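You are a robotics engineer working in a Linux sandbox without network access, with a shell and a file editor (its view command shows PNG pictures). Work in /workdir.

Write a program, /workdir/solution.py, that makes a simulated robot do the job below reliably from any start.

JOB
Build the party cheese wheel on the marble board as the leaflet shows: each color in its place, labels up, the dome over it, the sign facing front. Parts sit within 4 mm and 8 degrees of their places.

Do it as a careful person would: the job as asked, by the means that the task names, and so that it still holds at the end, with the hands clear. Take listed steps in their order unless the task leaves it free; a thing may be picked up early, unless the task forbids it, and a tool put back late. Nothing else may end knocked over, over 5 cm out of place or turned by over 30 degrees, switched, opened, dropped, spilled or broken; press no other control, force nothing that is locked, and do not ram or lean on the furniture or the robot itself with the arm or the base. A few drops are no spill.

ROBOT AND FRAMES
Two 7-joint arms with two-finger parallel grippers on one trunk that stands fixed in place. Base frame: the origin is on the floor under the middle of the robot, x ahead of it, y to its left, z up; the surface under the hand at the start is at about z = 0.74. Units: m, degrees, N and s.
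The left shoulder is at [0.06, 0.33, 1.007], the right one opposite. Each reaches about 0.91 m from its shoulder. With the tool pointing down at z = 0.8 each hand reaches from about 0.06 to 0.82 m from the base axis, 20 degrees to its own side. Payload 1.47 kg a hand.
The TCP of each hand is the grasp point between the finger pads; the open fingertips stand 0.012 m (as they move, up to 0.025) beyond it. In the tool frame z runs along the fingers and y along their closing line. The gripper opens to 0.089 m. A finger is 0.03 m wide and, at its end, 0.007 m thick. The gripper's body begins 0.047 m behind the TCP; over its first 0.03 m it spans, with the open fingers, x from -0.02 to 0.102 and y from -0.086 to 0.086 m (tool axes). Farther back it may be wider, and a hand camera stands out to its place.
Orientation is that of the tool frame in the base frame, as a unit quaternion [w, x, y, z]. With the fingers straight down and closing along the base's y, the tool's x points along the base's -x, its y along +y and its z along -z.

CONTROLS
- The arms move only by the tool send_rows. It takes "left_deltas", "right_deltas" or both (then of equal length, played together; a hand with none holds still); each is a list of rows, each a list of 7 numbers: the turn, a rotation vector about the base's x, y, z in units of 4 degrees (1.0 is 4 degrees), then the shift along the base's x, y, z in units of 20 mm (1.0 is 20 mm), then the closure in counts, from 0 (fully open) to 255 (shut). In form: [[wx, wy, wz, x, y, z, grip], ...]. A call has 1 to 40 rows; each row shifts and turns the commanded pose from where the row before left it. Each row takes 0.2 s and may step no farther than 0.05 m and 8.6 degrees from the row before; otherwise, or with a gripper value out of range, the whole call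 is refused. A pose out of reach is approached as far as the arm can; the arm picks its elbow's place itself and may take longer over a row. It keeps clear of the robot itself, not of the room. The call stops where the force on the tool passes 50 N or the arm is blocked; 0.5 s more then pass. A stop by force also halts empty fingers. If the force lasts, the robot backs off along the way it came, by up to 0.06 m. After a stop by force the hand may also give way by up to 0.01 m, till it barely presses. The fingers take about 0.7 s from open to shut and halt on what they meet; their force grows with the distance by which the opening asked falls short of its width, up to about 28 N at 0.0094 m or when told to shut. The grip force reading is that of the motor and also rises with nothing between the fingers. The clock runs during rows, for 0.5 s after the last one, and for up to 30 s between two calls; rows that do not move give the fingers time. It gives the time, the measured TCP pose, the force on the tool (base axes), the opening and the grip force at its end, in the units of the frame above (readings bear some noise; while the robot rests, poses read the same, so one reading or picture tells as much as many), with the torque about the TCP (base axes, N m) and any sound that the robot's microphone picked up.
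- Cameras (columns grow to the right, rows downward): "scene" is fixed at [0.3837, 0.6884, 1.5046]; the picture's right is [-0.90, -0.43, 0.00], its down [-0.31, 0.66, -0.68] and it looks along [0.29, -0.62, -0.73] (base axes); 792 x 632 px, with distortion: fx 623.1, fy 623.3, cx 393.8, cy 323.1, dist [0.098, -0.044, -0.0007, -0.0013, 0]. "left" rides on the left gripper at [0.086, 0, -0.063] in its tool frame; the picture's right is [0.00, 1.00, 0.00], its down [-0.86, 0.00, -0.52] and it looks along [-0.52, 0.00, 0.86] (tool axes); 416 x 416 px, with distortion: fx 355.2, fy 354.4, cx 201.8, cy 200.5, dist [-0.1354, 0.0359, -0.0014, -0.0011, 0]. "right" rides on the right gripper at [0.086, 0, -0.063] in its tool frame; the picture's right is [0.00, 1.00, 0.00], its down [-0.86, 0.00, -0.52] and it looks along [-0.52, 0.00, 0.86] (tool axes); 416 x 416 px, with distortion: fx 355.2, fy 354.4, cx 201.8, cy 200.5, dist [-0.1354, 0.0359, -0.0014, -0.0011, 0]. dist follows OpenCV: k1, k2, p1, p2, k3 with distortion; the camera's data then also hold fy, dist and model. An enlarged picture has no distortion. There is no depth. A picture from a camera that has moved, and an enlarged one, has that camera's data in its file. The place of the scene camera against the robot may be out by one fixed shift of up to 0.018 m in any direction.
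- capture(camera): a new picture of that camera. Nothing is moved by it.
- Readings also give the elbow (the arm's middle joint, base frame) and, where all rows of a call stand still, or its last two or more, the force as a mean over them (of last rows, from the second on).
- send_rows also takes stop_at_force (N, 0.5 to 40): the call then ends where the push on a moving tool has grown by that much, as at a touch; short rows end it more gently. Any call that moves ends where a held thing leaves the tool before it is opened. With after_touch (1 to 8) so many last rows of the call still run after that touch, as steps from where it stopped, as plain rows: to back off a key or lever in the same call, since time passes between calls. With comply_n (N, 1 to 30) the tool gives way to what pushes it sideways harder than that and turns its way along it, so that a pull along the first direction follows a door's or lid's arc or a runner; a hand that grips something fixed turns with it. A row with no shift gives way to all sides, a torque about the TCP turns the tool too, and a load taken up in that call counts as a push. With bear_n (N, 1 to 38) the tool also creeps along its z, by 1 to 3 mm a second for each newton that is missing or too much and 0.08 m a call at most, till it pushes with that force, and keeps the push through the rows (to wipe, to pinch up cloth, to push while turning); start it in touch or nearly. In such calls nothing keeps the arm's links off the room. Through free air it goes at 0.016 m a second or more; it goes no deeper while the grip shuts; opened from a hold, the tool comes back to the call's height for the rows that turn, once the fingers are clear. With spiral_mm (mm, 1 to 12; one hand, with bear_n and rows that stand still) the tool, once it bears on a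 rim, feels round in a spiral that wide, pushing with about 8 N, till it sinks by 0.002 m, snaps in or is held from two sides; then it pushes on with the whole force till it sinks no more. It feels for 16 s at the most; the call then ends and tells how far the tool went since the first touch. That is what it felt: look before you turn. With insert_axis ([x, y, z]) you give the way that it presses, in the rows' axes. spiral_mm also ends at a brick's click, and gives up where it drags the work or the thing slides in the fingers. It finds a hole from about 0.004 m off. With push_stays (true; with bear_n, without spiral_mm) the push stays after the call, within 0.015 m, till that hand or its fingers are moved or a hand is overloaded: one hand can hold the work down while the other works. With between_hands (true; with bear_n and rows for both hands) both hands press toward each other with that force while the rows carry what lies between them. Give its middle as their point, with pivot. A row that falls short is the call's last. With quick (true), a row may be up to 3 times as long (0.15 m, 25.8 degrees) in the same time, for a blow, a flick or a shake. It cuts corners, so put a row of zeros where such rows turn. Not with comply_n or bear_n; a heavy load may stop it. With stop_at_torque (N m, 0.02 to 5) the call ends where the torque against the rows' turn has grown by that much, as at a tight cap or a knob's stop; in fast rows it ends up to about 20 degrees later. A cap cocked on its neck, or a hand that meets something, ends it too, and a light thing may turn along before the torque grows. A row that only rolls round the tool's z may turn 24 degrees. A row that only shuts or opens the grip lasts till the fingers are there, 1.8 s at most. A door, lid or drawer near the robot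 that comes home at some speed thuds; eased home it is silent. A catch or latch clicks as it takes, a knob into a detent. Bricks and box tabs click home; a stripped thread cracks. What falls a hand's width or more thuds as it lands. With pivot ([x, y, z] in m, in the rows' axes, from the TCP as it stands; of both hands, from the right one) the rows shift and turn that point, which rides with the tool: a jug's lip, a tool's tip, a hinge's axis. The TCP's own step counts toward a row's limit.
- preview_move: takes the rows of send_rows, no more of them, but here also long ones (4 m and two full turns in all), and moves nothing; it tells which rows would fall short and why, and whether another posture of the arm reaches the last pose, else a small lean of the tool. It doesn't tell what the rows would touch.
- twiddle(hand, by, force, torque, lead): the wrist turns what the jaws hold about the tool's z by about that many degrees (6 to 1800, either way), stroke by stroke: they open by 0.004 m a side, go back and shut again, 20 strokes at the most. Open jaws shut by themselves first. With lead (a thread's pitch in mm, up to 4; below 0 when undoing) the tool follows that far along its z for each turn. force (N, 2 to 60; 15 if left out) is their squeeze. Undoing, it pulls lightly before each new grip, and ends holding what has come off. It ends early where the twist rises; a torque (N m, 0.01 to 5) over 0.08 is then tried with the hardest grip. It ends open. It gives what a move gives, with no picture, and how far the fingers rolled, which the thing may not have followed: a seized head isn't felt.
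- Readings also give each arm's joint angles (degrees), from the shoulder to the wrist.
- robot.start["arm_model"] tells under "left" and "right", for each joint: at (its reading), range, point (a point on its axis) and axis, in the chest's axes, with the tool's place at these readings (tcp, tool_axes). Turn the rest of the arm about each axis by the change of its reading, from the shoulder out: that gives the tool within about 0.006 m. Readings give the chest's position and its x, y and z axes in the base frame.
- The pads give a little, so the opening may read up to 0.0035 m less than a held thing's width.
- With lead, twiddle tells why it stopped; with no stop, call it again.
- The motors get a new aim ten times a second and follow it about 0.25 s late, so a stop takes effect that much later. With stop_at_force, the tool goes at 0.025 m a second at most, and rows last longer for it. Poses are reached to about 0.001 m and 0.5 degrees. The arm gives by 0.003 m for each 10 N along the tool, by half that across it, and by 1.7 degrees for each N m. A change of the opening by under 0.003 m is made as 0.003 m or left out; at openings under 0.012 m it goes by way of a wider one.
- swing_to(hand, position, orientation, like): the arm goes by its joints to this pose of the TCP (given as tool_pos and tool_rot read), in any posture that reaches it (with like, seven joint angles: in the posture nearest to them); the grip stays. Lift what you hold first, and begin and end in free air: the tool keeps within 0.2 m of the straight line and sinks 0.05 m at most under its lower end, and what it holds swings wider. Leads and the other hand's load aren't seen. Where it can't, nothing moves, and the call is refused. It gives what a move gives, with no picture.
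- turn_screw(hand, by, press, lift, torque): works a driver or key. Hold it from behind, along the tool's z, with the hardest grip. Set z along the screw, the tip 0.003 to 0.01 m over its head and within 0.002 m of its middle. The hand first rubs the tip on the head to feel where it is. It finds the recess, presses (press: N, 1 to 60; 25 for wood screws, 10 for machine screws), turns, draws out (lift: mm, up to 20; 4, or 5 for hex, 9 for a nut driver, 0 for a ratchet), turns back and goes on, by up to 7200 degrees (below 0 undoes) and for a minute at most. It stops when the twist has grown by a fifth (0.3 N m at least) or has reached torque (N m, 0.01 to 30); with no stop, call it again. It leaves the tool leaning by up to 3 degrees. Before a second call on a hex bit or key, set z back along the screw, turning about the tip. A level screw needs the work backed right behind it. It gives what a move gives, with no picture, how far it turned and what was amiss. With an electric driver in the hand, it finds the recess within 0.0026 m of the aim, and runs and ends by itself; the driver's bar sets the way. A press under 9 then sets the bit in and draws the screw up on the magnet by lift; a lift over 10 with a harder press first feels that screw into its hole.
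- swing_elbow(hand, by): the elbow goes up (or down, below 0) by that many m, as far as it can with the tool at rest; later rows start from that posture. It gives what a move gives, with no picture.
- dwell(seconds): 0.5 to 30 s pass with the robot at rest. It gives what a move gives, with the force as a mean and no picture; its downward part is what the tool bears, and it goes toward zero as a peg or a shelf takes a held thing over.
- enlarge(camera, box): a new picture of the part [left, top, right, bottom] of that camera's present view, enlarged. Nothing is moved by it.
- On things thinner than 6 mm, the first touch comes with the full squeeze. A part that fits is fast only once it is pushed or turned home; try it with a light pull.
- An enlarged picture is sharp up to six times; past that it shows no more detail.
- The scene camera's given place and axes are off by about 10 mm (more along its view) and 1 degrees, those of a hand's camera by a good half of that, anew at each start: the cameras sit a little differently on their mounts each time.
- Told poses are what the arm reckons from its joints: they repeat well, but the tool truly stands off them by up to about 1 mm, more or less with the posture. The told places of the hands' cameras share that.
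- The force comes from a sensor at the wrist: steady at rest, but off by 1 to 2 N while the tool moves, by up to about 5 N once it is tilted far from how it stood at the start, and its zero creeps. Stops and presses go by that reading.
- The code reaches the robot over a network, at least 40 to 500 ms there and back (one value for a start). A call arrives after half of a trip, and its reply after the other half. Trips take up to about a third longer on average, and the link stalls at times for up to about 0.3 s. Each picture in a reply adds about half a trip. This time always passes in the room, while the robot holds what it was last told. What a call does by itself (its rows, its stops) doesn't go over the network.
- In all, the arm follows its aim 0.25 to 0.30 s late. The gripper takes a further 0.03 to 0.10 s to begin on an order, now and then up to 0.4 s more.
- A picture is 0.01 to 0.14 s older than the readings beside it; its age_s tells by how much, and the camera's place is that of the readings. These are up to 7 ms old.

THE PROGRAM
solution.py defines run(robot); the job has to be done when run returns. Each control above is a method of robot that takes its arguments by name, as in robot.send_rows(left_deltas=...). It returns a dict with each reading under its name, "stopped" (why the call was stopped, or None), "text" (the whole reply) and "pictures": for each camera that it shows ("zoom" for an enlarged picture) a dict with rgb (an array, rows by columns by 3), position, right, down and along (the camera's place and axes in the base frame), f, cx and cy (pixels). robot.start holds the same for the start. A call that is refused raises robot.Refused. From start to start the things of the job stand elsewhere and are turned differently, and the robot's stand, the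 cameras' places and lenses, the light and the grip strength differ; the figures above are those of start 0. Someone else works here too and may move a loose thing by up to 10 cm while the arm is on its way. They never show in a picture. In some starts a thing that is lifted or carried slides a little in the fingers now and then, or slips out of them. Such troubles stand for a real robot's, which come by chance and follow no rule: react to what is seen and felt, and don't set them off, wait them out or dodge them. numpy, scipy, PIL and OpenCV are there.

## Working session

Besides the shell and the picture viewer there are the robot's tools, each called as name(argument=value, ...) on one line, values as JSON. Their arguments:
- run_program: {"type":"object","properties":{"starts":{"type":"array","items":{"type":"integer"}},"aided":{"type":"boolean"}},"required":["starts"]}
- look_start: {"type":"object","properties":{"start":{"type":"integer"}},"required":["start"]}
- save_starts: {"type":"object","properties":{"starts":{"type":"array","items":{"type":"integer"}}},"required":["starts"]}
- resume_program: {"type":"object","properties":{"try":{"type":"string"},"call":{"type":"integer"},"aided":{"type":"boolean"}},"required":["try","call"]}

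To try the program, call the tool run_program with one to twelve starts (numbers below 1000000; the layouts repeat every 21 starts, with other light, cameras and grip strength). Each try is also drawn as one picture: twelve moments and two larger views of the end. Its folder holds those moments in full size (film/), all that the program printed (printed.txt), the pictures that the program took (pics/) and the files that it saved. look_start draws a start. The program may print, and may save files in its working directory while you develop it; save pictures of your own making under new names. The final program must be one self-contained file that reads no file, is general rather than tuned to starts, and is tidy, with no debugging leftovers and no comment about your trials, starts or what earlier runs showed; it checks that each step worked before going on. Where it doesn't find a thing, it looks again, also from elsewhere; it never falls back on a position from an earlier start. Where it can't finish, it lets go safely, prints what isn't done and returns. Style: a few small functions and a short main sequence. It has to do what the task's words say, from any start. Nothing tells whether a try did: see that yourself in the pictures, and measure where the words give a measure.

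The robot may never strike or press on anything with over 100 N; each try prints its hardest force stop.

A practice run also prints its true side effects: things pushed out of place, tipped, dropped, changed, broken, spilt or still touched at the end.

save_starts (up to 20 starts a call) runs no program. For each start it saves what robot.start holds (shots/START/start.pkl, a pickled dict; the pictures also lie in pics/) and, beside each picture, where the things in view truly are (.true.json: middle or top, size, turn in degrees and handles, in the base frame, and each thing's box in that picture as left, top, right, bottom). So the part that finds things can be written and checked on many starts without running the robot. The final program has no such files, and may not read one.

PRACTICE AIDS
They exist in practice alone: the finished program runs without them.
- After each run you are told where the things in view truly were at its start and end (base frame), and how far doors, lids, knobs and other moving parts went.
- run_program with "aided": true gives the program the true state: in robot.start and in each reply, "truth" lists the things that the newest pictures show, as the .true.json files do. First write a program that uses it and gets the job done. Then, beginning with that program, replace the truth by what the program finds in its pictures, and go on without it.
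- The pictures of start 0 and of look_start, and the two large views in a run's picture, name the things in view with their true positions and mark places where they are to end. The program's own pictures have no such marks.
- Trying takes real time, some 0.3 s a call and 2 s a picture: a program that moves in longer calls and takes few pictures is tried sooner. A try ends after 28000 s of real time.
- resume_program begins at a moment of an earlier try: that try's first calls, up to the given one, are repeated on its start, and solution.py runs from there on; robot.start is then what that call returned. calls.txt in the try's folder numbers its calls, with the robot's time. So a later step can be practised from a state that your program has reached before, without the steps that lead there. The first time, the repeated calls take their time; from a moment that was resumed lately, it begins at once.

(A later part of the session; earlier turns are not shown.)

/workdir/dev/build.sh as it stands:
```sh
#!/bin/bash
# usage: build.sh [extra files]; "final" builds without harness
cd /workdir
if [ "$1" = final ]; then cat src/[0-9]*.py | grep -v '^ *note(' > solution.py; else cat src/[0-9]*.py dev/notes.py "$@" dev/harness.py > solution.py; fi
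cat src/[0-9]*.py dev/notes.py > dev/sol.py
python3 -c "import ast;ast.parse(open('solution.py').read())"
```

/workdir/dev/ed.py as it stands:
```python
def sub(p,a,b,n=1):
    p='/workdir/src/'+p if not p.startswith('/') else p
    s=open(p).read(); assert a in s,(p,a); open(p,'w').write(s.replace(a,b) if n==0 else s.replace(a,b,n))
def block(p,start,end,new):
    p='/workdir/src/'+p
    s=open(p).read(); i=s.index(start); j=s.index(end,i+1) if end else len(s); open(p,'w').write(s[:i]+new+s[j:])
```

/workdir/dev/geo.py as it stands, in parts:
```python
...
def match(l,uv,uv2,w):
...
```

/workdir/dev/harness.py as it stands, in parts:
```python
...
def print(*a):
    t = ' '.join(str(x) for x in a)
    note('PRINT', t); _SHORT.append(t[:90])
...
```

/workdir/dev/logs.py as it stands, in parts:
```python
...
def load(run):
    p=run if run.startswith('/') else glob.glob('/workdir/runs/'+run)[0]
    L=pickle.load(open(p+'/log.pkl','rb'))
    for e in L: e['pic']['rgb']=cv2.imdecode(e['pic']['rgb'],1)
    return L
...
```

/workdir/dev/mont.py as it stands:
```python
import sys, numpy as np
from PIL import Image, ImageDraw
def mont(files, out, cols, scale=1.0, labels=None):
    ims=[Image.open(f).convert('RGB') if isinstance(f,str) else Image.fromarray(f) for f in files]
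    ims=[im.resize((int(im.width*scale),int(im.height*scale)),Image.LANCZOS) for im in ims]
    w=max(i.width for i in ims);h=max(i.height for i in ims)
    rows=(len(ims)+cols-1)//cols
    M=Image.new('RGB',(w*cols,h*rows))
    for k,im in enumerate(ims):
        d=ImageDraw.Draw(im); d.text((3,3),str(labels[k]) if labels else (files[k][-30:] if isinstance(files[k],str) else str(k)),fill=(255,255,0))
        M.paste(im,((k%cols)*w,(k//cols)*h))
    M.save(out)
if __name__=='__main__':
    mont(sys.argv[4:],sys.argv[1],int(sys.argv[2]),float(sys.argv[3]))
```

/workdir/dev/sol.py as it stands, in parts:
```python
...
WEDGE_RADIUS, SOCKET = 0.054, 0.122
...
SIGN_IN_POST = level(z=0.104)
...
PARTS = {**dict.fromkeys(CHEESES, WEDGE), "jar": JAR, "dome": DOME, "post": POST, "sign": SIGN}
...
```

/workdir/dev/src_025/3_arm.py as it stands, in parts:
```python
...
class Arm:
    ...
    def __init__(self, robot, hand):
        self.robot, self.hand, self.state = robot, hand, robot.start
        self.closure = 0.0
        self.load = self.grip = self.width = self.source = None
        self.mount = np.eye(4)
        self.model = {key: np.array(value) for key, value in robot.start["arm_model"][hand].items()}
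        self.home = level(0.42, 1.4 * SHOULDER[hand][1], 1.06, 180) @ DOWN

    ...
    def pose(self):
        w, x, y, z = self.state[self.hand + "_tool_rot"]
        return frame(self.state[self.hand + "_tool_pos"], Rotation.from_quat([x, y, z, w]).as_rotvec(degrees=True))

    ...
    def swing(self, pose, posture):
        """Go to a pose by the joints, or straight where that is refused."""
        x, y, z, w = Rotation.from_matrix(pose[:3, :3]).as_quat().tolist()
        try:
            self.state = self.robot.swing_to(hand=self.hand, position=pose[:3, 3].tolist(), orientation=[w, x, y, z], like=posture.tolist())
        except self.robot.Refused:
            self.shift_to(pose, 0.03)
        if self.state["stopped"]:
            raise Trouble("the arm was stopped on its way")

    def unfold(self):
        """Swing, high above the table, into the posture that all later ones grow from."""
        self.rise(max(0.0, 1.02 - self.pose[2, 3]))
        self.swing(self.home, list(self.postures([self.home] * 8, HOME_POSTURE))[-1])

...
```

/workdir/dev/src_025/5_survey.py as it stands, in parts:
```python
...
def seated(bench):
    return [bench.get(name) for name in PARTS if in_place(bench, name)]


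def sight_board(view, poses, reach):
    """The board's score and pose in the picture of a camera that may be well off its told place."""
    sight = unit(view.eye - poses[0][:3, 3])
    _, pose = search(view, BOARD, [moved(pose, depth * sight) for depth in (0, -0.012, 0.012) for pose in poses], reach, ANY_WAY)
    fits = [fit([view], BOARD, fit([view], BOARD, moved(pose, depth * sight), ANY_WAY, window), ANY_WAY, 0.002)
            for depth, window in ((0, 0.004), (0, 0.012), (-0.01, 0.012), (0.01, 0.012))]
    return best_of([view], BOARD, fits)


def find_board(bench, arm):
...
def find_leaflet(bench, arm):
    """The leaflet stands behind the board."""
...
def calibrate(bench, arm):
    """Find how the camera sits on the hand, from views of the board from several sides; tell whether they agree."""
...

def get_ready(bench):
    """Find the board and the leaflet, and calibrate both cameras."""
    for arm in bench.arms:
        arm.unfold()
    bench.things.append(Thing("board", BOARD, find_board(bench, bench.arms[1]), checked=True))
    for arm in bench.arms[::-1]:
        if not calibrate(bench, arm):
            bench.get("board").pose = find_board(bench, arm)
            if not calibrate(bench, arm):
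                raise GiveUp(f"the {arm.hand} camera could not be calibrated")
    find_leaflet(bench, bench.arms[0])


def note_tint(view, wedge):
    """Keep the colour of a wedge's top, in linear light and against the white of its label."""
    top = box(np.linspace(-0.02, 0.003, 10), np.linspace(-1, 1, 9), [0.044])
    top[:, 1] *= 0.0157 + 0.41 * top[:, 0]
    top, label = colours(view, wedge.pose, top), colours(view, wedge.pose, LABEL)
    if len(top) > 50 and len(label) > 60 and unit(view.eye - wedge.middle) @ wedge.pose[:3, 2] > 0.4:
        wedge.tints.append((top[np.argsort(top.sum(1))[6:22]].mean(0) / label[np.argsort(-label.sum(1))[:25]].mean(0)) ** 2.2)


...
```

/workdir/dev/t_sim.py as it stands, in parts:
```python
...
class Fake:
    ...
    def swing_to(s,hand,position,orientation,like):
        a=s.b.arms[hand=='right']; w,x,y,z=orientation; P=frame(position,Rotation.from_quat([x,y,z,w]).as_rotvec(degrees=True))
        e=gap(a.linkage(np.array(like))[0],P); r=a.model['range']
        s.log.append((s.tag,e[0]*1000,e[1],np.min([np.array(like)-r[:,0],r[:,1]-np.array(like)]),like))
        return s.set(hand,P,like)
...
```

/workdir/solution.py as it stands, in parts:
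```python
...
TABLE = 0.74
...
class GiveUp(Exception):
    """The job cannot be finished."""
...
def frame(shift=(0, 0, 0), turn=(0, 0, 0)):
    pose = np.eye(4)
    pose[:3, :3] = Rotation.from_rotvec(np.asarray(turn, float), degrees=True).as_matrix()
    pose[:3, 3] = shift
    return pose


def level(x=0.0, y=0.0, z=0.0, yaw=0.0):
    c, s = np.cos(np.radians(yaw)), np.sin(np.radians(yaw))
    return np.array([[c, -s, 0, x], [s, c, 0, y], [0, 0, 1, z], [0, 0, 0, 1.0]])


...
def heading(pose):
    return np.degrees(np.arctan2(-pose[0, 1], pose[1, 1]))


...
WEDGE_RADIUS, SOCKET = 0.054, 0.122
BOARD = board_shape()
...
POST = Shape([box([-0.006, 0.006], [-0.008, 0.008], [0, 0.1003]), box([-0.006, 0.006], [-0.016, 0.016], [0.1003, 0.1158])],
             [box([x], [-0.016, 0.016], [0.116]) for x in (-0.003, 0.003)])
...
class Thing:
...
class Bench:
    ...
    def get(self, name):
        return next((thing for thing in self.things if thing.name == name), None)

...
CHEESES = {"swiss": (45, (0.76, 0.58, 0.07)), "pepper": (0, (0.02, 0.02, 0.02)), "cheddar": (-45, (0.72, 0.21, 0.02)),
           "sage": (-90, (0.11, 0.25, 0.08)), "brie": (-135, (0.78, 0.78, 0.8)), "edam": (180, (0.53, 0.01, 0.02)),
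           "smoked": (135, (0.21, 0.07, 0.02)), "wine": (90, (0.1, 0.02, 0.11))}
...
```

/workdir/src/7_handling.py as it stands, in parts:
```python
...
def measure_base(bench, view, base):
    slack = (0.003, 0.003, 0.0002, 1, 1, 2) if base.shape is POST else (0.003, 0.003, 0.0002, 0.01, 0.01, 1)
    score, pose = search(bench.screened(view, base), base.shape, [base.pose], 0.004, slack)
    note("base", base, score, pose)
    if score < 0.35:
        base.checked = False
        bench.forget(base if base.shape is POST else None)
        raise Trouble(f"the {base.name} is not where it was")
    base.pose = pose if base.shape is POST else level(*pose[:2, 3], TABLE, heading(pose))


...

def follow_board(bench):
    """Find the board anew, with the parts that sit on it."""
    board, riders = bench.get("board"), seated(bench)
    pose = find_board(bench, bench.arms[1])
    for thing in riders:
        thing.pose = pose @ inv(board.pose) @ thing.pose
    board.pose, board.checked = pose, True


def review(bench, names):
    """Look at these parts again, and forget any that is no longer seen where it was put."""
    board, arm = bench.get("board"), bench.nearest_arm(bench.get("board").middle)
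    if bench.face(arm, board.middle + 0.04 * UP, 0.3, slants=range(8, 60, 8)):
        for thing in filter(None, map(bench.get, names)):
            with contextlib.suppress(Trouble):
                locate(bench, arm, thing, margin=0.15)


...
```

View /workdir/dev/m1.png

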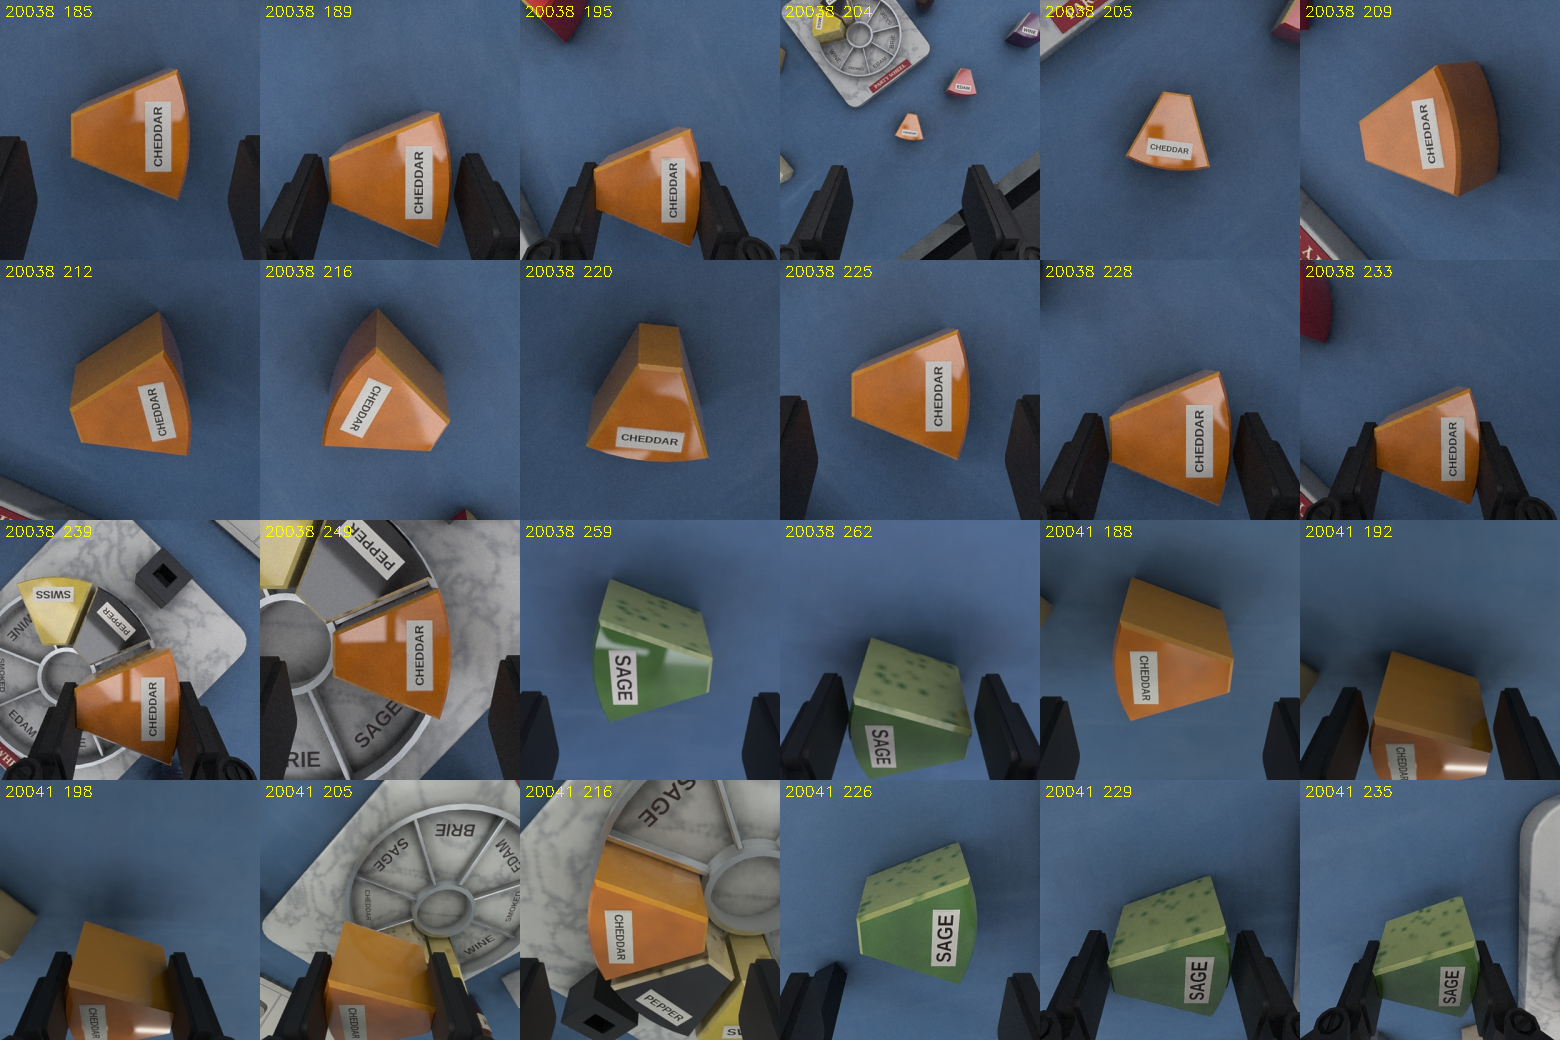

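```bash
cd /workdir; cat dev/harness.py dev/notes.py; dev/build.sh; grep -n "note(" src/*.py | cut -c1-170
```

```text
# ================================================================ DEV HARNESS
import pickle as _pickle, time as _time, traceback as _tb, builtins as _bi, sys as _sys
_LOG = []
_TAG = ['']
_SHORT = []
def print(*a):
    t = ' '.join(str(x) for x in a)
    note('PRINT', t); _SHORT.append(t[:90])
_View_init = View.__init__
def _view_init(self, picture, told, mount, screens):
    _View_init(self, picture, told, mount, screens)
    self.picture = picture
View.__init__ = _view_init
_Bench_init = Bench.__init__
def _bench_init(self, robot):
    global _B
    _Bench_init(self, robot); _B = self
Bench.__init__ = _bench_init
_Arm_picture = Arm.picture
def _picture(self, target=None, radius=0.0):
    view = _Arm_picture(self, target, radius)
    f = _sys._getframe(1); callers = []
    while f and len(callers) < 3: callers.append(f.f_code.co_name); f = f.f_back
    pic = dict(view.picture); pic['rgb'] = cv2.imencode('.png', pic['rgb'])[1]
    _LOG.append(dict(hand=self.hand, tag=_TAG[0], caller='<'.join(callers), pic=pic, mount=self.mount.copy(), tool=self.pose, opening=self.opening,
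                     target=None if target is None else np.array(target), radius=radius, truth=_R.last_truth, call=_R.calls,
                     things=[(t.name, _NAMES.get(t.shape, 'LEAFLET'), t.pose.copy()) for t in _B.things],
                     load=self.load.name if self.load else None, grip=self.grip))
    return view
Arm.picture = _picture
class _Robot:
    def __init__(self, robot):
        self._r = robot; self.start = robot.start; self.Refused = robot.Refused; self.calls = 0; self.last_truth = robot.start.get('truth'); self.states = []; self.seen = {t['name']: t for t in robot.start.get('truth') or []}
    def __getattr__(self, name):
        f = getattr(self._r, name)
        def call(**k):
            self.calls += 1
            try:
                r = f(**k)
            except self.Refused as e:
                note('REFUSED', name, str(e)[:300]); raise
            if r.get('truth') is not None:
                self.last_truth = r['truth']
                for t in r['truth']:
                    o = self.seen.get(t['name'])
                    held = any(a.load and (a.load.name in t['name'] or a.load.name == 'wedge') for a in _B.arms) and not (t['name'] == 'sign post' and any(a.load and a.load.name == 'sign' for a in _B.arms))
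                    if o and not held and (norm(np.subtract(o['centre'], t['centre'])) > 0.0018 or abs(wrap(o['yaw'] - t['yaw'])) > 2.5):
                        note('   truth', t['name'][:8], o['centre'], o['yaw'], '->', t['centre'], t['yaw'], 'tilt', t['tilt'])
                    if not o or norm(np.subtract(o['centre'], t['centre'])) > 0.0018 or abs(wrap(o['yaw'] - t['yaw'])) > 2.5: self.seen[t['name']] = t
            if name != 'enlarge': self.states.append((self.calls, name, k, {a: b for a, b in r.items() if a not in ('pictures', 'text', 'truth')}))
            if r.get('stopped') and 'as much as was asked' not in r['stopped']: note('STOPPED', name, r['stopped'][:300])
            for l in r.get('text', '').split('\n'):
                if 'sound' in l or 'heard' in l: note('SOUND', l[:200])
            return r
        return call
_run = run
def run(robot):
    global _R
    _R = _Robot(robot)
    t = _time.process_time()
    try:
        _run(_R)
    except Exception:
        note(_tb.format_exc()); _SHORT.append('CRASH ' + _tb.format_exc()[-300:])
    finally:
        _pickle.dump(_LOG, open('log.pkl', 'wb'))
        _pickle.dump(_R.states, open('states.pkl', 'wb'))
        note('calls', _R.calls, 'pictures', len(_LOG), 'cpu', round(_time.process_time() - t))
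        open('notes.txt', 'w').write('\n'.join(_NOTES) + '\n')
        _bi.print(' | '.join(_SHORT[-8:]))


# ================================================================ DEV NOTES
_NOTES = []
_NAMES = {WEDGE: 'WEDGE', JAR: 'JAR', DOME: 'DOME', POST: 'POST', SIGN: 'SIGN', BLOCK: 'BLOCK', BOARD: 'BOARD'}
def _fmt(a):
    if isinstance(a, Thing): return a.name
    if isinstance(a, Shape): return _NAMES.get(a, '?')
    if isinstance(a, np.ndarray) and a.shape == (4, 4):
        if a[2, 2] < -0.3 and a[2, 3] > 0: return f"<{a[0,3]*1000:.1f} {a[1,3]*1000:.1f} {a[2,3]*1000:.1f} yaw {heading(a):.1f} lean {np.degrees(np.arcsin(np.clip(a[2,0],-1,1))):.0f}/{np.degrees(np.arcsin(np.clip(a[2,1],-1,1))):.0f}>"
        return f"<{a[0,3]*1000:.1f} {a[1,3]*1000:.1f} {a[2,3]*1000:.1f} yaw {heading(a):.1f} tilt {np.degrees(np.arccos(np.clip(a[2,2],-1,1))):.1f}>"
    if isinstance(a, np.ndarray): return str(a.round(4).tolist())
    if isinstance(a, float): return f"{a:.4g}"
    return str(a)
def note(*args):
    g = globals()
    line = (f"[c{g['_R'].calls} p{len(g['_LOG'])-1}] " if '_R' in g else '') + ' '.join(_fmt(a) for a in args)
    _NOTES.append(line)
    if '_R' not in g and not g.get('QUIET'): print(line)
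src/5_survey.py:91:            note("leaflet", score, pose)
src/5_survey.py:105:            note("sighting", score, pose)
src/5_survey.py:120:    note("mount", arm.hand, len(sightings), result.x[:9], result.fun.std(), result.x[9:].std())
src/5_survey.py:174:        note("label", sight, float(ink))
src/5_survey.py:185:        note("ink", sight, ink)
src/5_survey.py:196:    note("lid", lid.mean(0), foot.mean(0))
src/5_survey.py:231:    note("jar label", len(views), np.mean(votes != 0), jar.pose)
src/5_survey.py:246:    note("inspect", thing, len(views), score, tilted_score, pose, tilted)
src/5_survey.py:302:        note("in holder", name, score, pose)
src/5_survey.py:318:                note("identified", point, thickness, score, shape, pose)
src/5_survey.py:358:    note("rummage", shape, len(views), score, pose)
src/5_survey.py:401:    note("locate", thing, score, pose)
src/6_plan.py:131:                note("plan", thing, bench.arms[arm].hand, len(chain), total, len(checked), widths[index], thing.pose @ grips[index], poses[chain[0][1]])
src/7_handling.py:33:    note("gripped", thing, arm.opening, width)
src/7_handling.py:72:    note("in hand", thing, scores[0], scores.max(), scores[best], (inv(tool) @ choices[best] - inv(arm.grip))[:3, 3] * 1000, turn_between(inv(arm.gri
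src/7_handling.py:82:    note("base", base, score, pose)
src/7_handling.py:114:    note("lowered", arm.load, height() * 1000, early, np.array(arm.state[arm.hand + "_contact_force"]))
```

run_program(starts=[20041], aided=true)

```text
start 20041: the program ran to its end; ended at 699 s after 513 calls; force stops 0; side effects: none; picture: runs/028_start20041/film.png
truly, at the start (base frame, m): edam cheese piece middle [0.355, -0.058, 0.762], turned -19.0 degrees; brie cheese piece middle [0.591, 0.188, 0.762], turned -15.0 degrees; sage cheese piece middle [0.548, -0.172, 0.762], turned 167.0 degrees; cheddar cheese piece middle [0.422, 0.275, 0.762], turned -175.0 degrees; pepper cheese piece middle [0.427, 0.143, 0.762], turned -142.0 degrees; swiss cheese piece middle [0.379, -0.222, 0.762], turned -157.0 degrees; wine cheese piece middle [0.742, -0.144, 0.762], turned 175.0 degrees; smoked cheese piece middle [0.435, 0.372, 0.762], turned -66.0 degrees; fig jam jar middle [0.68, 0.173, 0.772], turned -127.0 degrees; cheese dome middle [0.753, 0.411, 0.794], turned 123.0 degrees; sign post middle [0.592, -0.236, 0.798], turned -71.0 degrees; wheel price sign middle [0.764, -0.359, 0.779], turned -78.0 degrees; marble board middle [0.618, 0.005, 0.763], turned -90.0 degrees
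truly, at the end (base frame, m): edam cheese piece middle [0.546, 0.005, 0.782], turned -90.0 degrees; brie cheese piece middle [0.562, -0.033, 0.782], turned -45.0 degrees; sage cheese piece middle [0.6, -0.048, 0.782], turned 0.0 degrees; cheddar cheese piece middle [0.638, -0.034, 0.782], turned 46.0 degrees; pepper cheese piece middle [0.654, 0.005, 0.782], turned 90.0 degrees; swiss cheese piece middle [0.639, 0.043, 0.782], turned 135.0 degrees; wine cheese piece middle [0.6, 0.06, 0.782], turned 180.0 degrees; smoked cheese piece middle [0.562, 0.043, 0.782], turned -135.0 degrees; fig jam jar middle [0.6, 0.004, 0.792], turned -92.0 degrees; cheese dome middle [0.602, 0.005, 0.814], turned 125.0 degrees; sign post middle [0.722, 0.005, 0.822], turned -90.0 degrees; wheel price sign middle [0.721, 0.005, 0.897], turned -90.0 degrees
The party wheel is built.
```

```bash
cd /workdir; cp dev/final_027.py solution.py; grep -E "locate cheddar|base |mount" runs/028_start20041/notes.txt | cut -c1-150; cd dev; cat > t_margin.py <<'EOF'
# how near the stored poses of seated parts come to the in_place limit
from logs import *
import sys
for r in sorted(sum([glob.glob('/workdir/runs/'+g) for g in sys.argv[1:]],[])):
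    try: L=pickle.load(open(r+'/log.pkl','rb'))
    except Exception: continue
    T={n:p for n,s,p in L[-1]['things']}
    if not all(n in T for n in CHEESES): continue
    out=[]
    for n,(a,_) in CHEESES.items():
        s=T['board']@level(yaw=a)@level(WEDGE_RADIUS,0,0.02); d=(T[n]-s)[:3,3]*1000
        out.append(f'{norm(d[:2]):.1f}/{d[2]:+.1f}')
    print(r[14:].ljust(16),' '.join(out))
EOF
python3 t_margin.py '017*' '024*' '028*'
```

```text
[c26 p5] mount right 5 [0.0002, -0.0024, -0.0043, 0.1262, -0.3497, -0.0037, 0.6001, 0.0054, 0.0607] 0.09856 0.3505
[c47 p10] mount left 5 [0.002, -0.0067, 0.0072, -0.2066, 0.3754, -0.2427, 0.5993, 0.0038, -0.2753] 0.143 0.5914
[c119 p38] base board 0.9448 <598.9 3.8 740.1 yaw -0.3 tilt 0.0>
[c146 p43] base board 0.9078 <599.1 4.1 739.8 yaw -0.4 tilt 0.0>
[c159 p45] locate cheddar 0.9748 <422.1 273.6 740.0 yaw 94.9 tilt 0.1>
[c162 p46] locate cheddar 0.9162 <421.8 273.8 740.0 yaw 94.8 tilt 0.1>
[c172 p48] base board 0.8441 <599.5 3.8 740.2 yaw -0.4 tilt 0.0>
[c181 p49] locate cheddar 0.9372 <637.8 -34.9 760.0 yaw -45.0 tilt 0.0>
[c205 p53] base board 0.9299 <599.8 5.6 740.2 yaw 0.0 tilt 0.0>
[c233 p58] base board 0.9547 <599.1 3.4 739.9 yaw -0.3 tilt 0.0>
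[c259 p63] base board 0.9561 <598.9 3.8 740.1 yaw -0.4 tilt 0.0>
[c287 p68] base board 0.9694 <599.5 3.1 740.2 yaw -0.3 tilt 0.0>
[c319 p73] base board 0.9075 <599.5 5.2 739.5 yaw 0.0 tilt 0.0>
[c363 p82] base board 0.9355 <599.0 3.3 739.9 yaw -0.4 tilt 0.0>
[c377 p86] locate cheddar 0.88 <637.2 -35.9 760.1 yaw -44.5 tilt 0.1>
[c404 p96] base board 0.783 <599.5 3.5 739.8 yaw -0.3 tilt 0.0>
[c435 p101] base board 0.8624 <600.6 5.0 740.0 yaw 0.1 tilt 0.0>
[c465 p106] base post 0.5955 <722.6 5.0 764.0 yaw -179.9 tilt 0.6>
017_start10      1.3/-0.1 1.2/-0.2 0.9/-0.2 0.7/-0.6 0.3/-0.1 0.6/+0.5 0.5/+0.1 0.8/-0.6
017_start11      0.5/-0.2 0.6/-0.7 0.9/-0.3 0.8/-0.3 0.7/+0.1 1.6/-0.3 0.3/+0.6 0.6/-0.0
017_start12      0.9/-0.0 1.3/+0.4 0.7/-0.5 1.0/-0.2 1.4/+0.4 0.1/-0.5 0.6/-0.2 1.2/-0.2
017_start13      1.3/+0.2 0.7/+0.3 0.5/-0.2 0.9/-0.2 0.7/-0.1 0.6/-0.3 1.1/-0.2 1.7/-0.1
017_start14      0.3/+0.1 0.7/-0.4 1.1/-0.2 1.7/-0.5 1.6/-0.1 1.7/-0.8 0.6/+1.0 1.5/-0.0
017_start15      2.1/-0.2 1.7/-0.7 2.0/-0.3 1.9/-0.2 2.5/+0.3 2.3/-0.6 1.0/-0.7 1.1/-0.3
017_start16      0.6/-0.1 1.0/-0.6 2.4/+0.2 2.3/+0.0 0.3/+0.0 2.2/+1.0 0.7/-0.1 0.4/+0.2
017_start17      1.5/-0.1 0.7/-0.5 1.3/-0.3 0.2/+0.1 1.7/+1.1 2.0/-0.5 1.3/+0.0 0.5/-0.0
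017_start18      1.3/-0.3 1.0/-0.4 1.0/-0.5 0.2/-0.3 0.9/-0.5 0.9/-0.3 1.0/-0.8 1.1/+0.7
017_start19      1.4/+0.8 1.7/-0.5 0.6/-0.2 0.9/-0.3 1.3/-0.0 1.3/+1.0 1.3/+0.2 0.5/+0.1
017_start20      0.8/-1.0 1.1/+0.1 1.6/-0.5 0.1/-0.2 2.4/+0.1 0.8/-0.4 1.6/+1.3 1.6/-0.3
017_start9       0.5/+0.1 0.6/-0.2 1.2/-0.1 0.6/-0.2 0.7/-0.0 1.0/-0.7 0.5/-0.1 2.6/-0.6
024_start22      0.1/-0.0 0.4/-0.9 0.6/-0.7 1.4/-0.9 1.0/-0.0 1.0/-0.5 2.0/-0.3 0.2/+0.1
024_start23      1.2/+0.8 0.7/-0.6 1.4/-0.1 1.1/-0.0 0.5/+0.1 0.8/-0.3 0.7/-0.2 1.6/+2.1
024_start25      0.9/+0.1 1.3/-0.4 0.7/-0.3 1.8/+0.8 1.3/-0.2 1.6/-0.1 1.8/+0.1 0.7/+0.2
024_start27      0.8/-0.4 1.0/-0.4 0.4/-0.3 0.5/-0.4 0.1/-0.2 0.6/-0.6 0.6/-0.4 1.2/-0.5
024_start28      1.5/-0.4 0.1/+0.1 1.3/+0.7 1.6/+0.4 2.1/+1.5 1.5/-0.5 2.1/-0.1 2.0/+0.1
024_start30      0.4/-0.5 0.1/-0.1 0.8/-0.2 0.3/-0.3 0.3/-0.2 1.0/-1.0 0.5/-0.6 0.5/-0.3
024_start31      1.1/-0.1 0.5/+0.9 1.4/-0.4 1.0/-0.6 0.9/-0.1 0.6/-0.0 0.4/-0.2 1.4/-0.4
024_start32      3.1/-0.4 1.8/-0.8 1.9/-0.4 2.0/-0.4 2.2/+0.1 2.2/-0.7 2.0/+0.9 1.7/-0.1
024_start33      0.8/+0.2 1.0/-0.4 1.0/-0.2 0.2/-0.0 0.6/+0.2 2.0/+1.3 0.4/-0.0 1.9/-0.4
024_start35      0.8/-0.1 0.8/-0.5 0.6/-0.3 0.5/-0.2 0.3/-0.3 0.8/-0.1 0.2/-0.3 0.7/-0.1
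024_start36      0.6/-0.1 1.2/-0.5 0.7/-0.7 0.7/+0.2 0.5/-0.2 1.2/-0.0 1.2/+0.6 2.1/+0.0
024_start38      0.6/-0.5 0.4/-0.4 1.4/-0.2 0.4/-0.5 0.4/-0.3 1.0/-0.2 1.8/-0.3 1.2/-0.5
028_start20041   2.0/-0.5 2.7/-0.1 3.2/+0.1 1.9/-0.2 3.4/+0.7 2.3/-0.4 2.6/-0.4 1.2/-0.4
```

```bash
cd /workdir/dev; cat > t_margin2.py <<'EOF'
from logs import *
import sys
for r in sorted(sum([glob.glob('/workdir/runs/'+g) for g in sys.argv[1:]],[])):
    try: L=pickle.load(open(r+'/log.pkl','rb'))
    except Exception: continue
    T={n:p for n,s,p in L[-1]['things']}
    if not all(n in T for n in PARTS): continue
    B=T['board']; out=[]
    for n,s in (('jar',B@level(z=0.02)),('dome',B@level(z=0.02)),('post',B@level(SOCKET,0,0.024)),('sign',T['post']@SIGN_IN_POST)):
        d=(T[n]-s)[:3,3]*1000
        out.append(f'{n} {norm(d[:2]):.1f}/{d[2]:+.1f}/t{np.degrees(np.arccos(min(1,T[n][2,2]))):.1f}')
    hands=[next((e['hand'][0] for e in L[::-1] if e['load']==n),'?') for n in ('jar','dome','post','sign')]
    print(r[14:].ljust(16),' '.join(out),hands,L[-1]['hand'][0])
EOF
python3 t_margin2.py '017*' '024*' '028*'
```

```text
017_start10      jar 0.1/+0.3/t0.0 dome 1.3/+0.4/t0.0 post 1.4/-0.0/t0.8 sign 1.4/+0.4/t4.2 ['r', 'l', 'r', 'r'] r
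017_start11      jar 1.6/+0.3/t0.1 dome 1.1/+0.2/t0.1 post 0.3/-0.1/t0.3 sign 0.1/-0.3/t2.8 ['r', 'l', 'l', 'r'] r
017_start12      jar 1.3/+0.3/t0.1 dome 1.0/+0.2/t0.0 post 1.4/+0.0/t0.7 sign 0.3/-0.2/t2.1 ['r', 'l', 'r', 'r'] r
017_start13      jar 0.9/+0.3/t0.1 dome 1.5/+0.3/t0.1 post 0.3/-0.0/t0.2 sign 0.5/+0.2/t2.2 ['r', 'l', 'r', 'r'] r
017_start14      jar 0.1/+0.2/t0.0 dome 1.8/+0.6/t0.1 post 0.3/+0.1/t0.2 sign 0.9/+0.6/t3.2 ['r', 'l', 'r', 'r'] r
017_start15      jar 2.6/+0.3/t0.0 dome 0.9/+0.4/t0.0 post 0.5/+0.0/t0.6 sign 0.6/+0.2/t4.3 ['r', 'l', 'r', 'r'] l
017_start16      jar 1.7/+0.3/t0.1 dome 1.3/+0.4/t0.1 post 0.8/-0.0/t0.4 sign 1.4/+0.5/t1.2 ['r', 'l', 'r', 'r'] r
017_start17      jar 1.8/+0.2/t0.1 dome 0.8/+0.7/t0.1 post 1.6/+0.1/t1.0 sign 0.7/-0.2/t1.9 ['r', 'l', 'r', 'r'] l
017_start18      jar 0.7/+0.2/t0.1 dome 0.3/+0.3/t0.0 post 1.1/-0.0/t0.3 sign 1.1/-0.5/t2.2 ['l', 'l', 'r', 'r'] l
017_start19      jar 0.6/+0.3/t0.0 dome 1.2/+0.5/t0.0 post 0.3/+0.0/t0.2 sign 0.4/+0.0/t3.4 ['r', 'l', 'r', 'r'] r
017_start20      jar 0.4/+0.1/t0.1 dome 0.8/+0.6/t0.0 post 0.9/-0.1/t0.5 sign 2.0/-0.2/t1.8 ['r', 'l', 'r', 'r'] l
017_start9       jar 1.1/+0.3/t0.0 dome 0.3/+0.5/t0.1 post 1.5/-0.0/t0.4 sign 1.5/+0.4/t1.1 ['r', 'l', 'r', 'r'] l
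024_start22      jar 0.6/+0.0/t0.0 dome 0.6/+0.4/t0.1 post 0.6/-0.0/t0.4 sign 1.5/+0.2/t4.8 ['r', 'l', 'r', 'r'] l
024_start23      jar 0.7/+0.1/t0.1 dome 1.3/+0.3/t0.0 post 1.1/-0.1/t0.2 sign 1.0/+1.3/t2.8 ['r', 'l', 'r', 'r'] r
024_start25      jar 1.3/+0.2/t0.1 dome 0.5/+0.4/t0.0 post 2.4/-0.0/t0.1 sign 2.2/-0.6/t3.3 ['l', 'l', 'r', 'r'] l
024_start27      jar 0.8/+0.4/t0.1 dome 1.8/+0.3/t0.1 post 0.9/+0.0/t0.3 sign 0.7/+0.3/t0.3 ['r', 'l', 'r', 'l'] r
024_start28      jar 0.6/+0.3/t0.0 dome 0.7/+0.3/t0.1 post 186.8/-18.0/t90.0 sign 318.0/+4.2/t0.7 ['l', 'l', 'r', '?'] r
024_start30      jar 1.1/+0.2/t0.1 dome 1.1/+0.3/t0.1 post 0.7/+0.0/t0.4 sign 0.6/+0.2/t4.4 ['r', 'l', 'l', 'r'] l
024_start31      jar 0.2/+0.3/t0.0 dome 0.9/+0.6/t0.1 post 1.3/-0.1/t0.4 sign 0.2/-0.2/t1.8 ['l', 'l', 'r', 'r'] r
024_start32      jar 2.5/+0.2/t0.1 dome 3.3/+0.5/t0.0 post 2.9/-0.1/t0.3 sign 1.6/+0.5/t2.2 ['r', 'l', 'l', 'r'] r
024_start33      jar 1.1/+0.3/t0.1 dome 0.4/+0.3/t0.0 post 0.7/+0.1/t0.5 sign 0.3/-0.0/t0.7 ['r', 'l', 'r', 'r'] r
024_start36      jar 0.5/+0.2/t0.1 dome 0.5/+0.3/t0.1 post 0.2/-0.0/t0.1 sign 1.5/+0.2/t2.9 ['r', 'l', 'r', 'r'] l
024_start38      jar 1.2/+0.1/t0.1 dome 0.4/+0.6/t0.0 post 135.7/-18.0/t90.0 sign 218.7/+4.0/t1.0 ['r', 'l', 'r', '?'] r
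028_start20041   jar 2.9/+0.2/t0.1 dome 1.9/+0.3/t0.0 post 3.4/-0.3/t0.0 sign 0.7/+0.3/t3.5 ['l', 'l', 'r', 'r'] l
```

```bash
cd /workdir/dev; cat > t_arms.py <<'EOF'
from logs import *
import sys,re
raw=[];cor=[]
for r in sorted(sum([glob.glob('/workdir/runs/'+g) for g in sys.argv[1:]],[])):
    try: L=pickle.load(open(r+'/log.pkl','rb'))
    except Exception: continue
    cal={};B={'left':[],'right':[]}
    for l in open(r+'/notes.txt'):
        m=re.match(r'\[c\d+ p(\d+)\] mount (\w+) \d+ (\[.*?\])',l)
        if m: cal[m[2]]=np.array(eval(m[3])[6:8])*1000
        m=re.match(r'\[c\d+ p(\d+)\] base board \S+ <(\S+) (\S+)',l)
        if m: B[L[int(m[1])]['hand']].append([float(m[2]),float(m[3])])
    a=np.vstack([b for b in B.values() if b]); c=np.vstack([np.array(B[h])-cal[h] for h in B if B[h]])
    sp=lambda p:norm(p[:,None]-p,axis=2).max()
    raw.append(sp(a));cor.append(sp(c))
    print(r[14:].ljust(16),'cal diff',(cal['left']-cal['right']).round(1),'later',(np.mean(B['left'],0)-np.mean(B['right'],0)).round(1),'spread raw %.1f corrected %.1f'%(sp(a),sp(c)))
print(np.mean(raw),np.max(raw),np.mean(cor),np.max(cor))
EOF
python3 t_arms.py '017*' '024*' '028*'
```

```text
017_start10      cal diff [-0.3 -0.3] later [-0.  -0.2] spread raw 0.9 corrected 0.9
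017_start11      cal diff [0.5 0. ] later [0.1 0.1] spread raw 0.8 corrected 0.9
017_start12      cal diff [0.2 0.6] later [0.2 0.7] spread raw 1.6 corrected 1.3
017_start13      cal diff [-0.4 -0.4] later [-0.3 -0.5] spread raw 1.2 corrected 1.0
017_start14      cal diff [-0.8 -1.9] later [-0.2 -2. ] spread raw 2.6 corrected 1.5
017_start15      cal diff [-1.2  0.3] later [-1.2  0.3] spread raw 1.8 corrected 1.1
017_start16      cal diff [-0.3 -0.2] later [-0.5 -0.4] spread raw 1.3 corrected 1.0
017_start17      cal diff [-0.4  0. ] later [-0.5  0. ] spread raw 1.1 corrected 1.0
017_start18      cal diff [0.2 0.1] later [-0.2  0.1] spread raw 1.1 corrected 1.3
017_start19      cal diff [-0.6  0.3] later [-0.4  0.3] spread raw 1.1 corrected 1.0
017_start20      cal diff [-0.2  0. ] later [ 0.4 -0.2] spread raw 1.7 corrected 1.7
017_start9       cal diff [0. 0.] later [-0.1  0. ] spread raw 1.3 corrected 1.3
024_start22      cal diff [-0.4  0.1] later [-0.2 -0.1] spread raw 0.8 corrected 0.9
024_start23      cal diff [ 0.1 -0.2] later [-0.1 -0.5] spread raw 1.3 corrected 1.1
024_start25      cal diff [-0.4 -0.9] later [-0.4 -0.9] spread raw 2.0 corrected 1.0
024_start27      cal diff [ 0.7 -0.5] later [ 0.5 -0.3] spread raw 1.3 corrected 1.0
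024_start28      cal diff [-0.5  0.7] later [-0.6  1. ] spread raw 1.7 corrected 0.9
024_start30      cal diff [0.6 1.2] later [0.7 1.1] spread raw 1.9 corrected 1.2
024_start31      cal diff [0.2 0.1] later [-0.4  0.3] spread raw 1.7 corrected 1.8
024_start32      cal diff [-1.2  0.2] later [-1.4  0.6] spread raw 2.4 corrected 1.7
024_start33      cal diff [-0.1  0.3] later [-0.2  0.4] spread raw 0.7 corrected 0.5
024_start35      cal diff [0.2 0.6] later [0.4 0.7] spread raw 1.6 corrected 1.1
024_start36      cal diff [0.5 0.5] later [0.4 0.3] spread raw 0.9 corrected 0.7
024_start38      cal diff [-0.2  0.2] later [-0.1  0.5] spread raw 1.1 corrected 1.1
028_start20041   cal diff [-0.8 -1.6] later [-0.8 -1.7] spread raw 2.5 corrected 1.1
1.459428434450566 2.5709920264364934 1.1319454847303134 1.8384776310851718
```

```bash
cd /workdir/dev; python3 - <<'EOF'
from ed import *
sub('3_arm.py','''        self.mount = np.eye(4)
''','''        self.mount, self.offset = np.eye(4), np.zeros(3)
''')
sub('3_arm.py','''return frame(self.state[self.hand + "_tool_pos"], Rotation''','''return frame(self.offset + self.state[self.hand + "_tool_pos"], Rotation''')
sub('3_arm.py','''        x, y, z, w = Rotation.from_matrix(pose[:3, :3]).as_quat().tolist()
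        try:
            self.state = self.robot.swing_to(hand=self.hand, position=pose[:3, 3].tolist(), orientation''','''        position, (x, y, z, w) = (pose[:3, 3] - self.offset).tolist(), Rotation.from_matrix(pose[:3, :3]).as_quat().tolist()
        try:
            self.state = self.robot.swing_to(hand=self.hand, position=position, orientation''')
block('5_survey.py','def get_ready(bench):','def note_tint','''def get_ready(bench):
    """Find the board and the leaflet, calibrate both cameras, and make the arms agree on where the board is."""
    left, right = bench.arms
    for arm in bench.arms:
        arm.unfold()
    board, places = Thing("board", BOARD, find_board(bench, right), checked=True), {}
    bench.things.append(board)
    for arm in (right, left):
        if not calibrate(bench, arm):
            board.pose = find_board(bench, arm)
            if not calibrate(bench, arm):
                raise GiveUp(f"the {arm.hand} camera could not be calibrated")
        places[arm] = board.pose[:3, 3]
    if norm(places[left] - places[right]) < 0.004:
        right.offset = places[left] - places[right]
    find_leaflet(bench, left)


''')
sub('5_survey.py','''def sight_board(view, poses, reach):''','''def shift_board(bench, pose):
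    """Give the board a new pose. The parts that sit on it go along."""
    board = bench.get("board")
    for thing in seated(bench):
        thing.pose = pose @ inv(board.pose) @ thing.pose
    board.pose, board.checked = pose, True


def sight_board(view, poses, reach):''')
sub('7_handling.py','''    base.pose = pose if base.shape is POST else level(*pose[:2, 3], TABLE, heading(pose))
''','''    if base.shape is POST:
        base.pose = pose
    else:
        shift_board(bench, level(*pose[:2, 3], TABLE, heading(pose)))
''')
block('7_handling.py','def follow_board(bench):','def review','')
sub('7_handling.py','''        follow_board(bench)
''','''        shift_board(bench, find_board(bench, bench.arms[1]))
''')
EOF
./build.sh final; cd ..; diff dev/final_027.py solution.py; sed -n '/^def measure_base/,/^def clear_above/p' solution.py
```

```text
550c550
<         self.mount = np.eye(4)
---
>         self.mount, self.offset = np.eye(4), np.zeros(3)
557c557
<         return frame(self.state[self.hand + "_tool_pos"], Rotation.from_quat([x, y, z, w]).as_rotvec(degrees=True))
---
>         return frame(self.offset + self.state[self.hand + "_tool_pos"], Rotation.from_quat([x, y, z, w]).as_rotvec(degrees=True))
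641c641
<         x, y, z, w = Rotation.from_matrix(pose[:3, :3]).as_quat().tolist()
---
>         position, (x, y, z, w) = (pose[:3, 3] - self.offset).tolist(), Rotation.from_matrix(pose[:3, :3]).as_quat().tolist()
643c643
<             self.state = self.robot.swing_to(hand=self.hand, position=pose[:3, 3].tolist(), orientation=[w, x, y, z], like=posture.tolist())
---
>             self.state = self.robot.swing_to(hand=self.hand, position=position, orientation=[w, x, y, z], like=posture.tolist())
869a870,877
> def shift_board(bench, pose):
>     """Give the board a new pose. The parts that sit on it go along."""
>     board = bench.get("board")
>     for thing in seated(bench):
>         thing.pose = pose @ inv(board.pose) @ thing.pose
>     board.pose, board.checked = pose, True
> 
> 
929c937,938
<     """Find the board and the leaflet, and calibrate both cameras."""
---
>     """Find the board and the leaflet, calibrate both cameras, and make the arms agree on where the board is."""
>     left, right = bench.arms
932,933c941,943
<     bench.things.append(Thing("board", BOARD, find_board(bench, bench.arms[1]), checked=True))
<     for arm in bench.arms[::-1]:
---
>     board, places = Thing("board", BOARD, find_board(bench, right), checked=True), {}
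>     bench.things.append(board)
>     for arm in (right, left):
935c945
<             bench.get("board").pose = find_board(bench, arm)
---
>             board.pose = find_board(bench, arm)
938c948,951
<     find_leaflet(bench, bench.arms[0])
---
>         places[arm] = board.pose[:3, 3]
>     if norm(places[left] - places[right]) < 0.004:
>         right.offset = places[left] - places[right]
>     find_leaflet(bench, left)
1417c1430,1433
<     base.pose = pose if base.shape is POST else level(*pose[:2, 3], TABLE, heading(pose))
---
>     if base.shape is POST:
>         base.pose = pose
>     else:
>         shift_board(bench, level(*pose[:2, 3], TABLE, heading(pose)))
1549,1557d1564
< def follow_board(bench):
<     """Find the board anew, with the parts that sit on it."""
<     board, riders = bench.get("board"), seated(bench)
<     pose = find_board(bench, bench.arms[1])
<     for thing in riders:
<         thing.pose = pose @ inv(board.pose) @ thing.pose
<     board.pose, board.checked = pose, True
< 
< 
1571c1578
<         follow_board(bench)
---
>         shift_board(bench, find_board(bench, bench.arms[1]))
def measure_base(bench, view, base):
    slack = (0.003, 0.003, 0.0002, 1, 1, 2) if base.shape is POST else (0.003, 0.003, 0.0002, 0.01, 0.01, 1)
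    score, pose = search(bench.screened(view, base), base.shape, [base.pose], 0.004, slack)
    if score < 0.35:
        base.checked = False
        bench.forget(base if base.shape is POST else None)
        raise Trouble(f"the {base.name} is not where it was")
    if base.shape is POST:
        base.pose = pose
    else:
        shift_board(bench, level(*pose[:2, 3], TABLE, heading(pose)))


def support(bench, thing, pose):
    """What a thing at this pose stands in, if not on the table."""
    under = pose[None, :3, 3] - 0.005 * UP
    return next((other for other in bench.things if other is not thing and other.shape.distance(other.pose, under)[0] < 0), None)


def clear_above(bench, arm, goal):
```

```bash
cd /workdir; cp solution.py dev/final_030.py; dev/build.sh
```

```text
(no output)
```

run_program(starts=[20041,32], aided=true)

```text
start 20041: the program ran to its end; ended at 677 s after 496 calls; force stops 0; side effects: none; picture: runs/029_start20041/film.png
truly, at the start (base frame, m): edam cheese piece middle [0.355, -0.058, 0.762], turned -19.0 degrees; brie cheese piece middle [0.591, 0.188, 0.762], turned -15.0 degrees; sage cheese piece middle [0.548, -0.172, 0.762], turned 167.0 degrees; cheddar cheese piece middle [0.422, 0.275, 0.762], turned -175.0 degrees; pepper cheese piece middle [0.427, 0.143, 0.762], turned -142.0 degrees; swiss cheese piece middle [0.379, -0.222, 0.762], turned -157.0 degrees; wine cheese piece middle [0.742, -0.144, 0.762], turned 175.0 degrees; smoked cheese piece middle [0.435, 0.372, 0.762], turned -66.0 degrees; fig jam jar middle [0.68, 0.173, 0.772], turned -127.0 degrees; cheese dome middle [0.753, 0.411, 0.794], turned 123.0 degrees; sign post middle [0.592, -0.236, 0.798], turned -71.0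 degrees; wheel price sign middle [0.764, -0.359, 0.779], turned -78.0 degrees; marble board middle [0.618, 0.005, 0.763], turned -90.0 degrees
truly, at the end (base frame, m): edam cheese piece middle [0.547, 0.005, 0.782], turned -90.0 degrees; brie cheese piece middle [0.562, -0.033, 0.782], turned -45.0 degrees; sage cheese piece middle [0.601, -0.049, 0.782], turned 0.0 degrees; cheddar cheese piece middle [0.639, -0.034, 0.782], turned 45.0 degrees; pepper cheese piece middle [0.655, 0.005, 0.782], turned 90.0 degrees; swiss cheese piece middle [0.638, 0.043, 0.782], turned 135.0 degrees; wine cheese piece middle [0.6, 0.059, 0.782], turned 180.0 degrees; smoked cheese piece middle [0.562, 0.043, 0.782], turned -135.0 degrees; fig jam jar middle [0.601, 0.005, 0.792], turned -93.0 degrees; cheese dome middle [0.601, 0.005, 0.814], turned 124.0 degrees; sign post middle [0.722, 0.005, 0.822], turned -90.0 degrees; wheel price sign middle [0.721, 0.006, 0.897], turned -90.0 degrees
The party wheel is built.

start 32: the program ran to its end; ended at 1050 s after 590 calls; force stops 0; side effects: none; picture: runs/029_start32/film.png
truly, at the start (base frame, m): edam cheese piece middle [0.542, -0.501, 0.762], turned -83.0 degrees; brie cheese piece middle [0.648, 0.166, 0.762], turned -6.0 degrees; sage cheese piece middle [0.375, -0.164, 0.762], turned -90.0 degrees; cheddar cheese piece middle [0.488, 0.173, 0.762], turned 11.0 degrees; pepper cheese piece middle [0.386, 0.018, 0.762], turned 101.0 degrees; swiss cheese piece middle [0.541, -0.4, 0.762], turned -167.0 degrees; wine cheese piece middle [0.693, -0.324, 0.762], turned -35.0 degrees; smoked cheese piece middle [0.543, 0.071, 0.762], turned 96.0 degrees; fig jam jar middle [0.545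, -0.283, 0.772], turned 153.0 degrees; cheese dome middle [0.758, 0.328, 0.794], turned -112.0 degrees; sign post middle [0.779, 0.073, 0.798], turned -107.0 degrees; wheel price sign middle [0.747, -0.474, 0.779], turned -93.0 degrees; marble board middle [0.618, -0.095, 0.763], turned -90.0 degrees
truly, at the end (base frame, m): edam cheese piece middle [0.546, -0.094, 0.782], turned -90.0 degrees; brie cheese piece middle [0.562, -0.133, 0.782], turned -45.0 degrees; sage cheese piece middle [0.6, -0.148, 0.782], turned 0.0 degrees; cheddar cheese piece middle [0.637, -0.132, 0.782], turned 45.0 degrees; pepper cheese piece middle [0.655, -0.094, 0.782], turned 89.0 degrees; swiss cheese piece middle [0.638, -0.056, 0.782], turned 135.0 degrees; wine cheese piece middle [0.6, -0.041, 0.782], turned -180.0 degrees; smoked cheese piece middle [0.562, -0.057, 0.782], turned -135.0 degrees; fig jam jar middle [0.601, -0.094, 0.792], turned -92.0 degrees; cheese dome middle [0.6, -0.094, 0.814], turned -172.0 degrees; sign post middle [0.722, -0.095, 0.822], turned -90.0 degrees; wheel price sign middle [0.72, -0.094, 0.897], turned -90.0 degrees
cheddar: it is no longer where it was | The party wheel is built.
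```

```bash
cd /workdir; dev/build.sh final; cd dev; python3 t_arms.py '029*'; python3 t_margin.py '029*'; python3 t_margin2.py '029*'
```

```text
029_start20041   cal diff [-0.7 -1.6] later [ 0.2 -0.1] spread raw 0.9 corrected 2.3
029_start32      cal diff [-0.8  0.5] later [-0.3 -0.1] spread raw 1.4 corrected 1.8
1.1689638484977076 1.389244398944923 2.064320411608865 2.2847319317591186
029_start20041   0.4/-0.7 1.0/-0.2 1.1/+0.2 0.9/-0.1 0.5/-0.2 0.7/-0.5 1.7/-0.3 0.2/-0.4
029_start32      0.4/+0.1 2.1/-0.6 2.0/-0.4 0.9/-0.4 0.8/+0.1 0.5/-0.4 0.2/-0.0 0.6/-0.4
029_start20041   jar 0.5/+0.3/t0.1 dome 0.6/+0.2/t0.0 post 1.7/-0.1/t0.1 sign 1.7/+0.2/t2.3 ['l', 'l', 'r', 'r'] l
029_start32      jar 0.4/+0.2/t0.1 dome 0.4/+0.1/t0.1 post 0.8/+0.6/t0.1 sign 1.3/-0.2/t5.0 ['r', 'l', 'l', 'r'] r
```

```bash
cd /workdir; cmp solution.py dev/final_030.py && echo same; wc -l solution.py
```

```text
same
1620 solution.py
```

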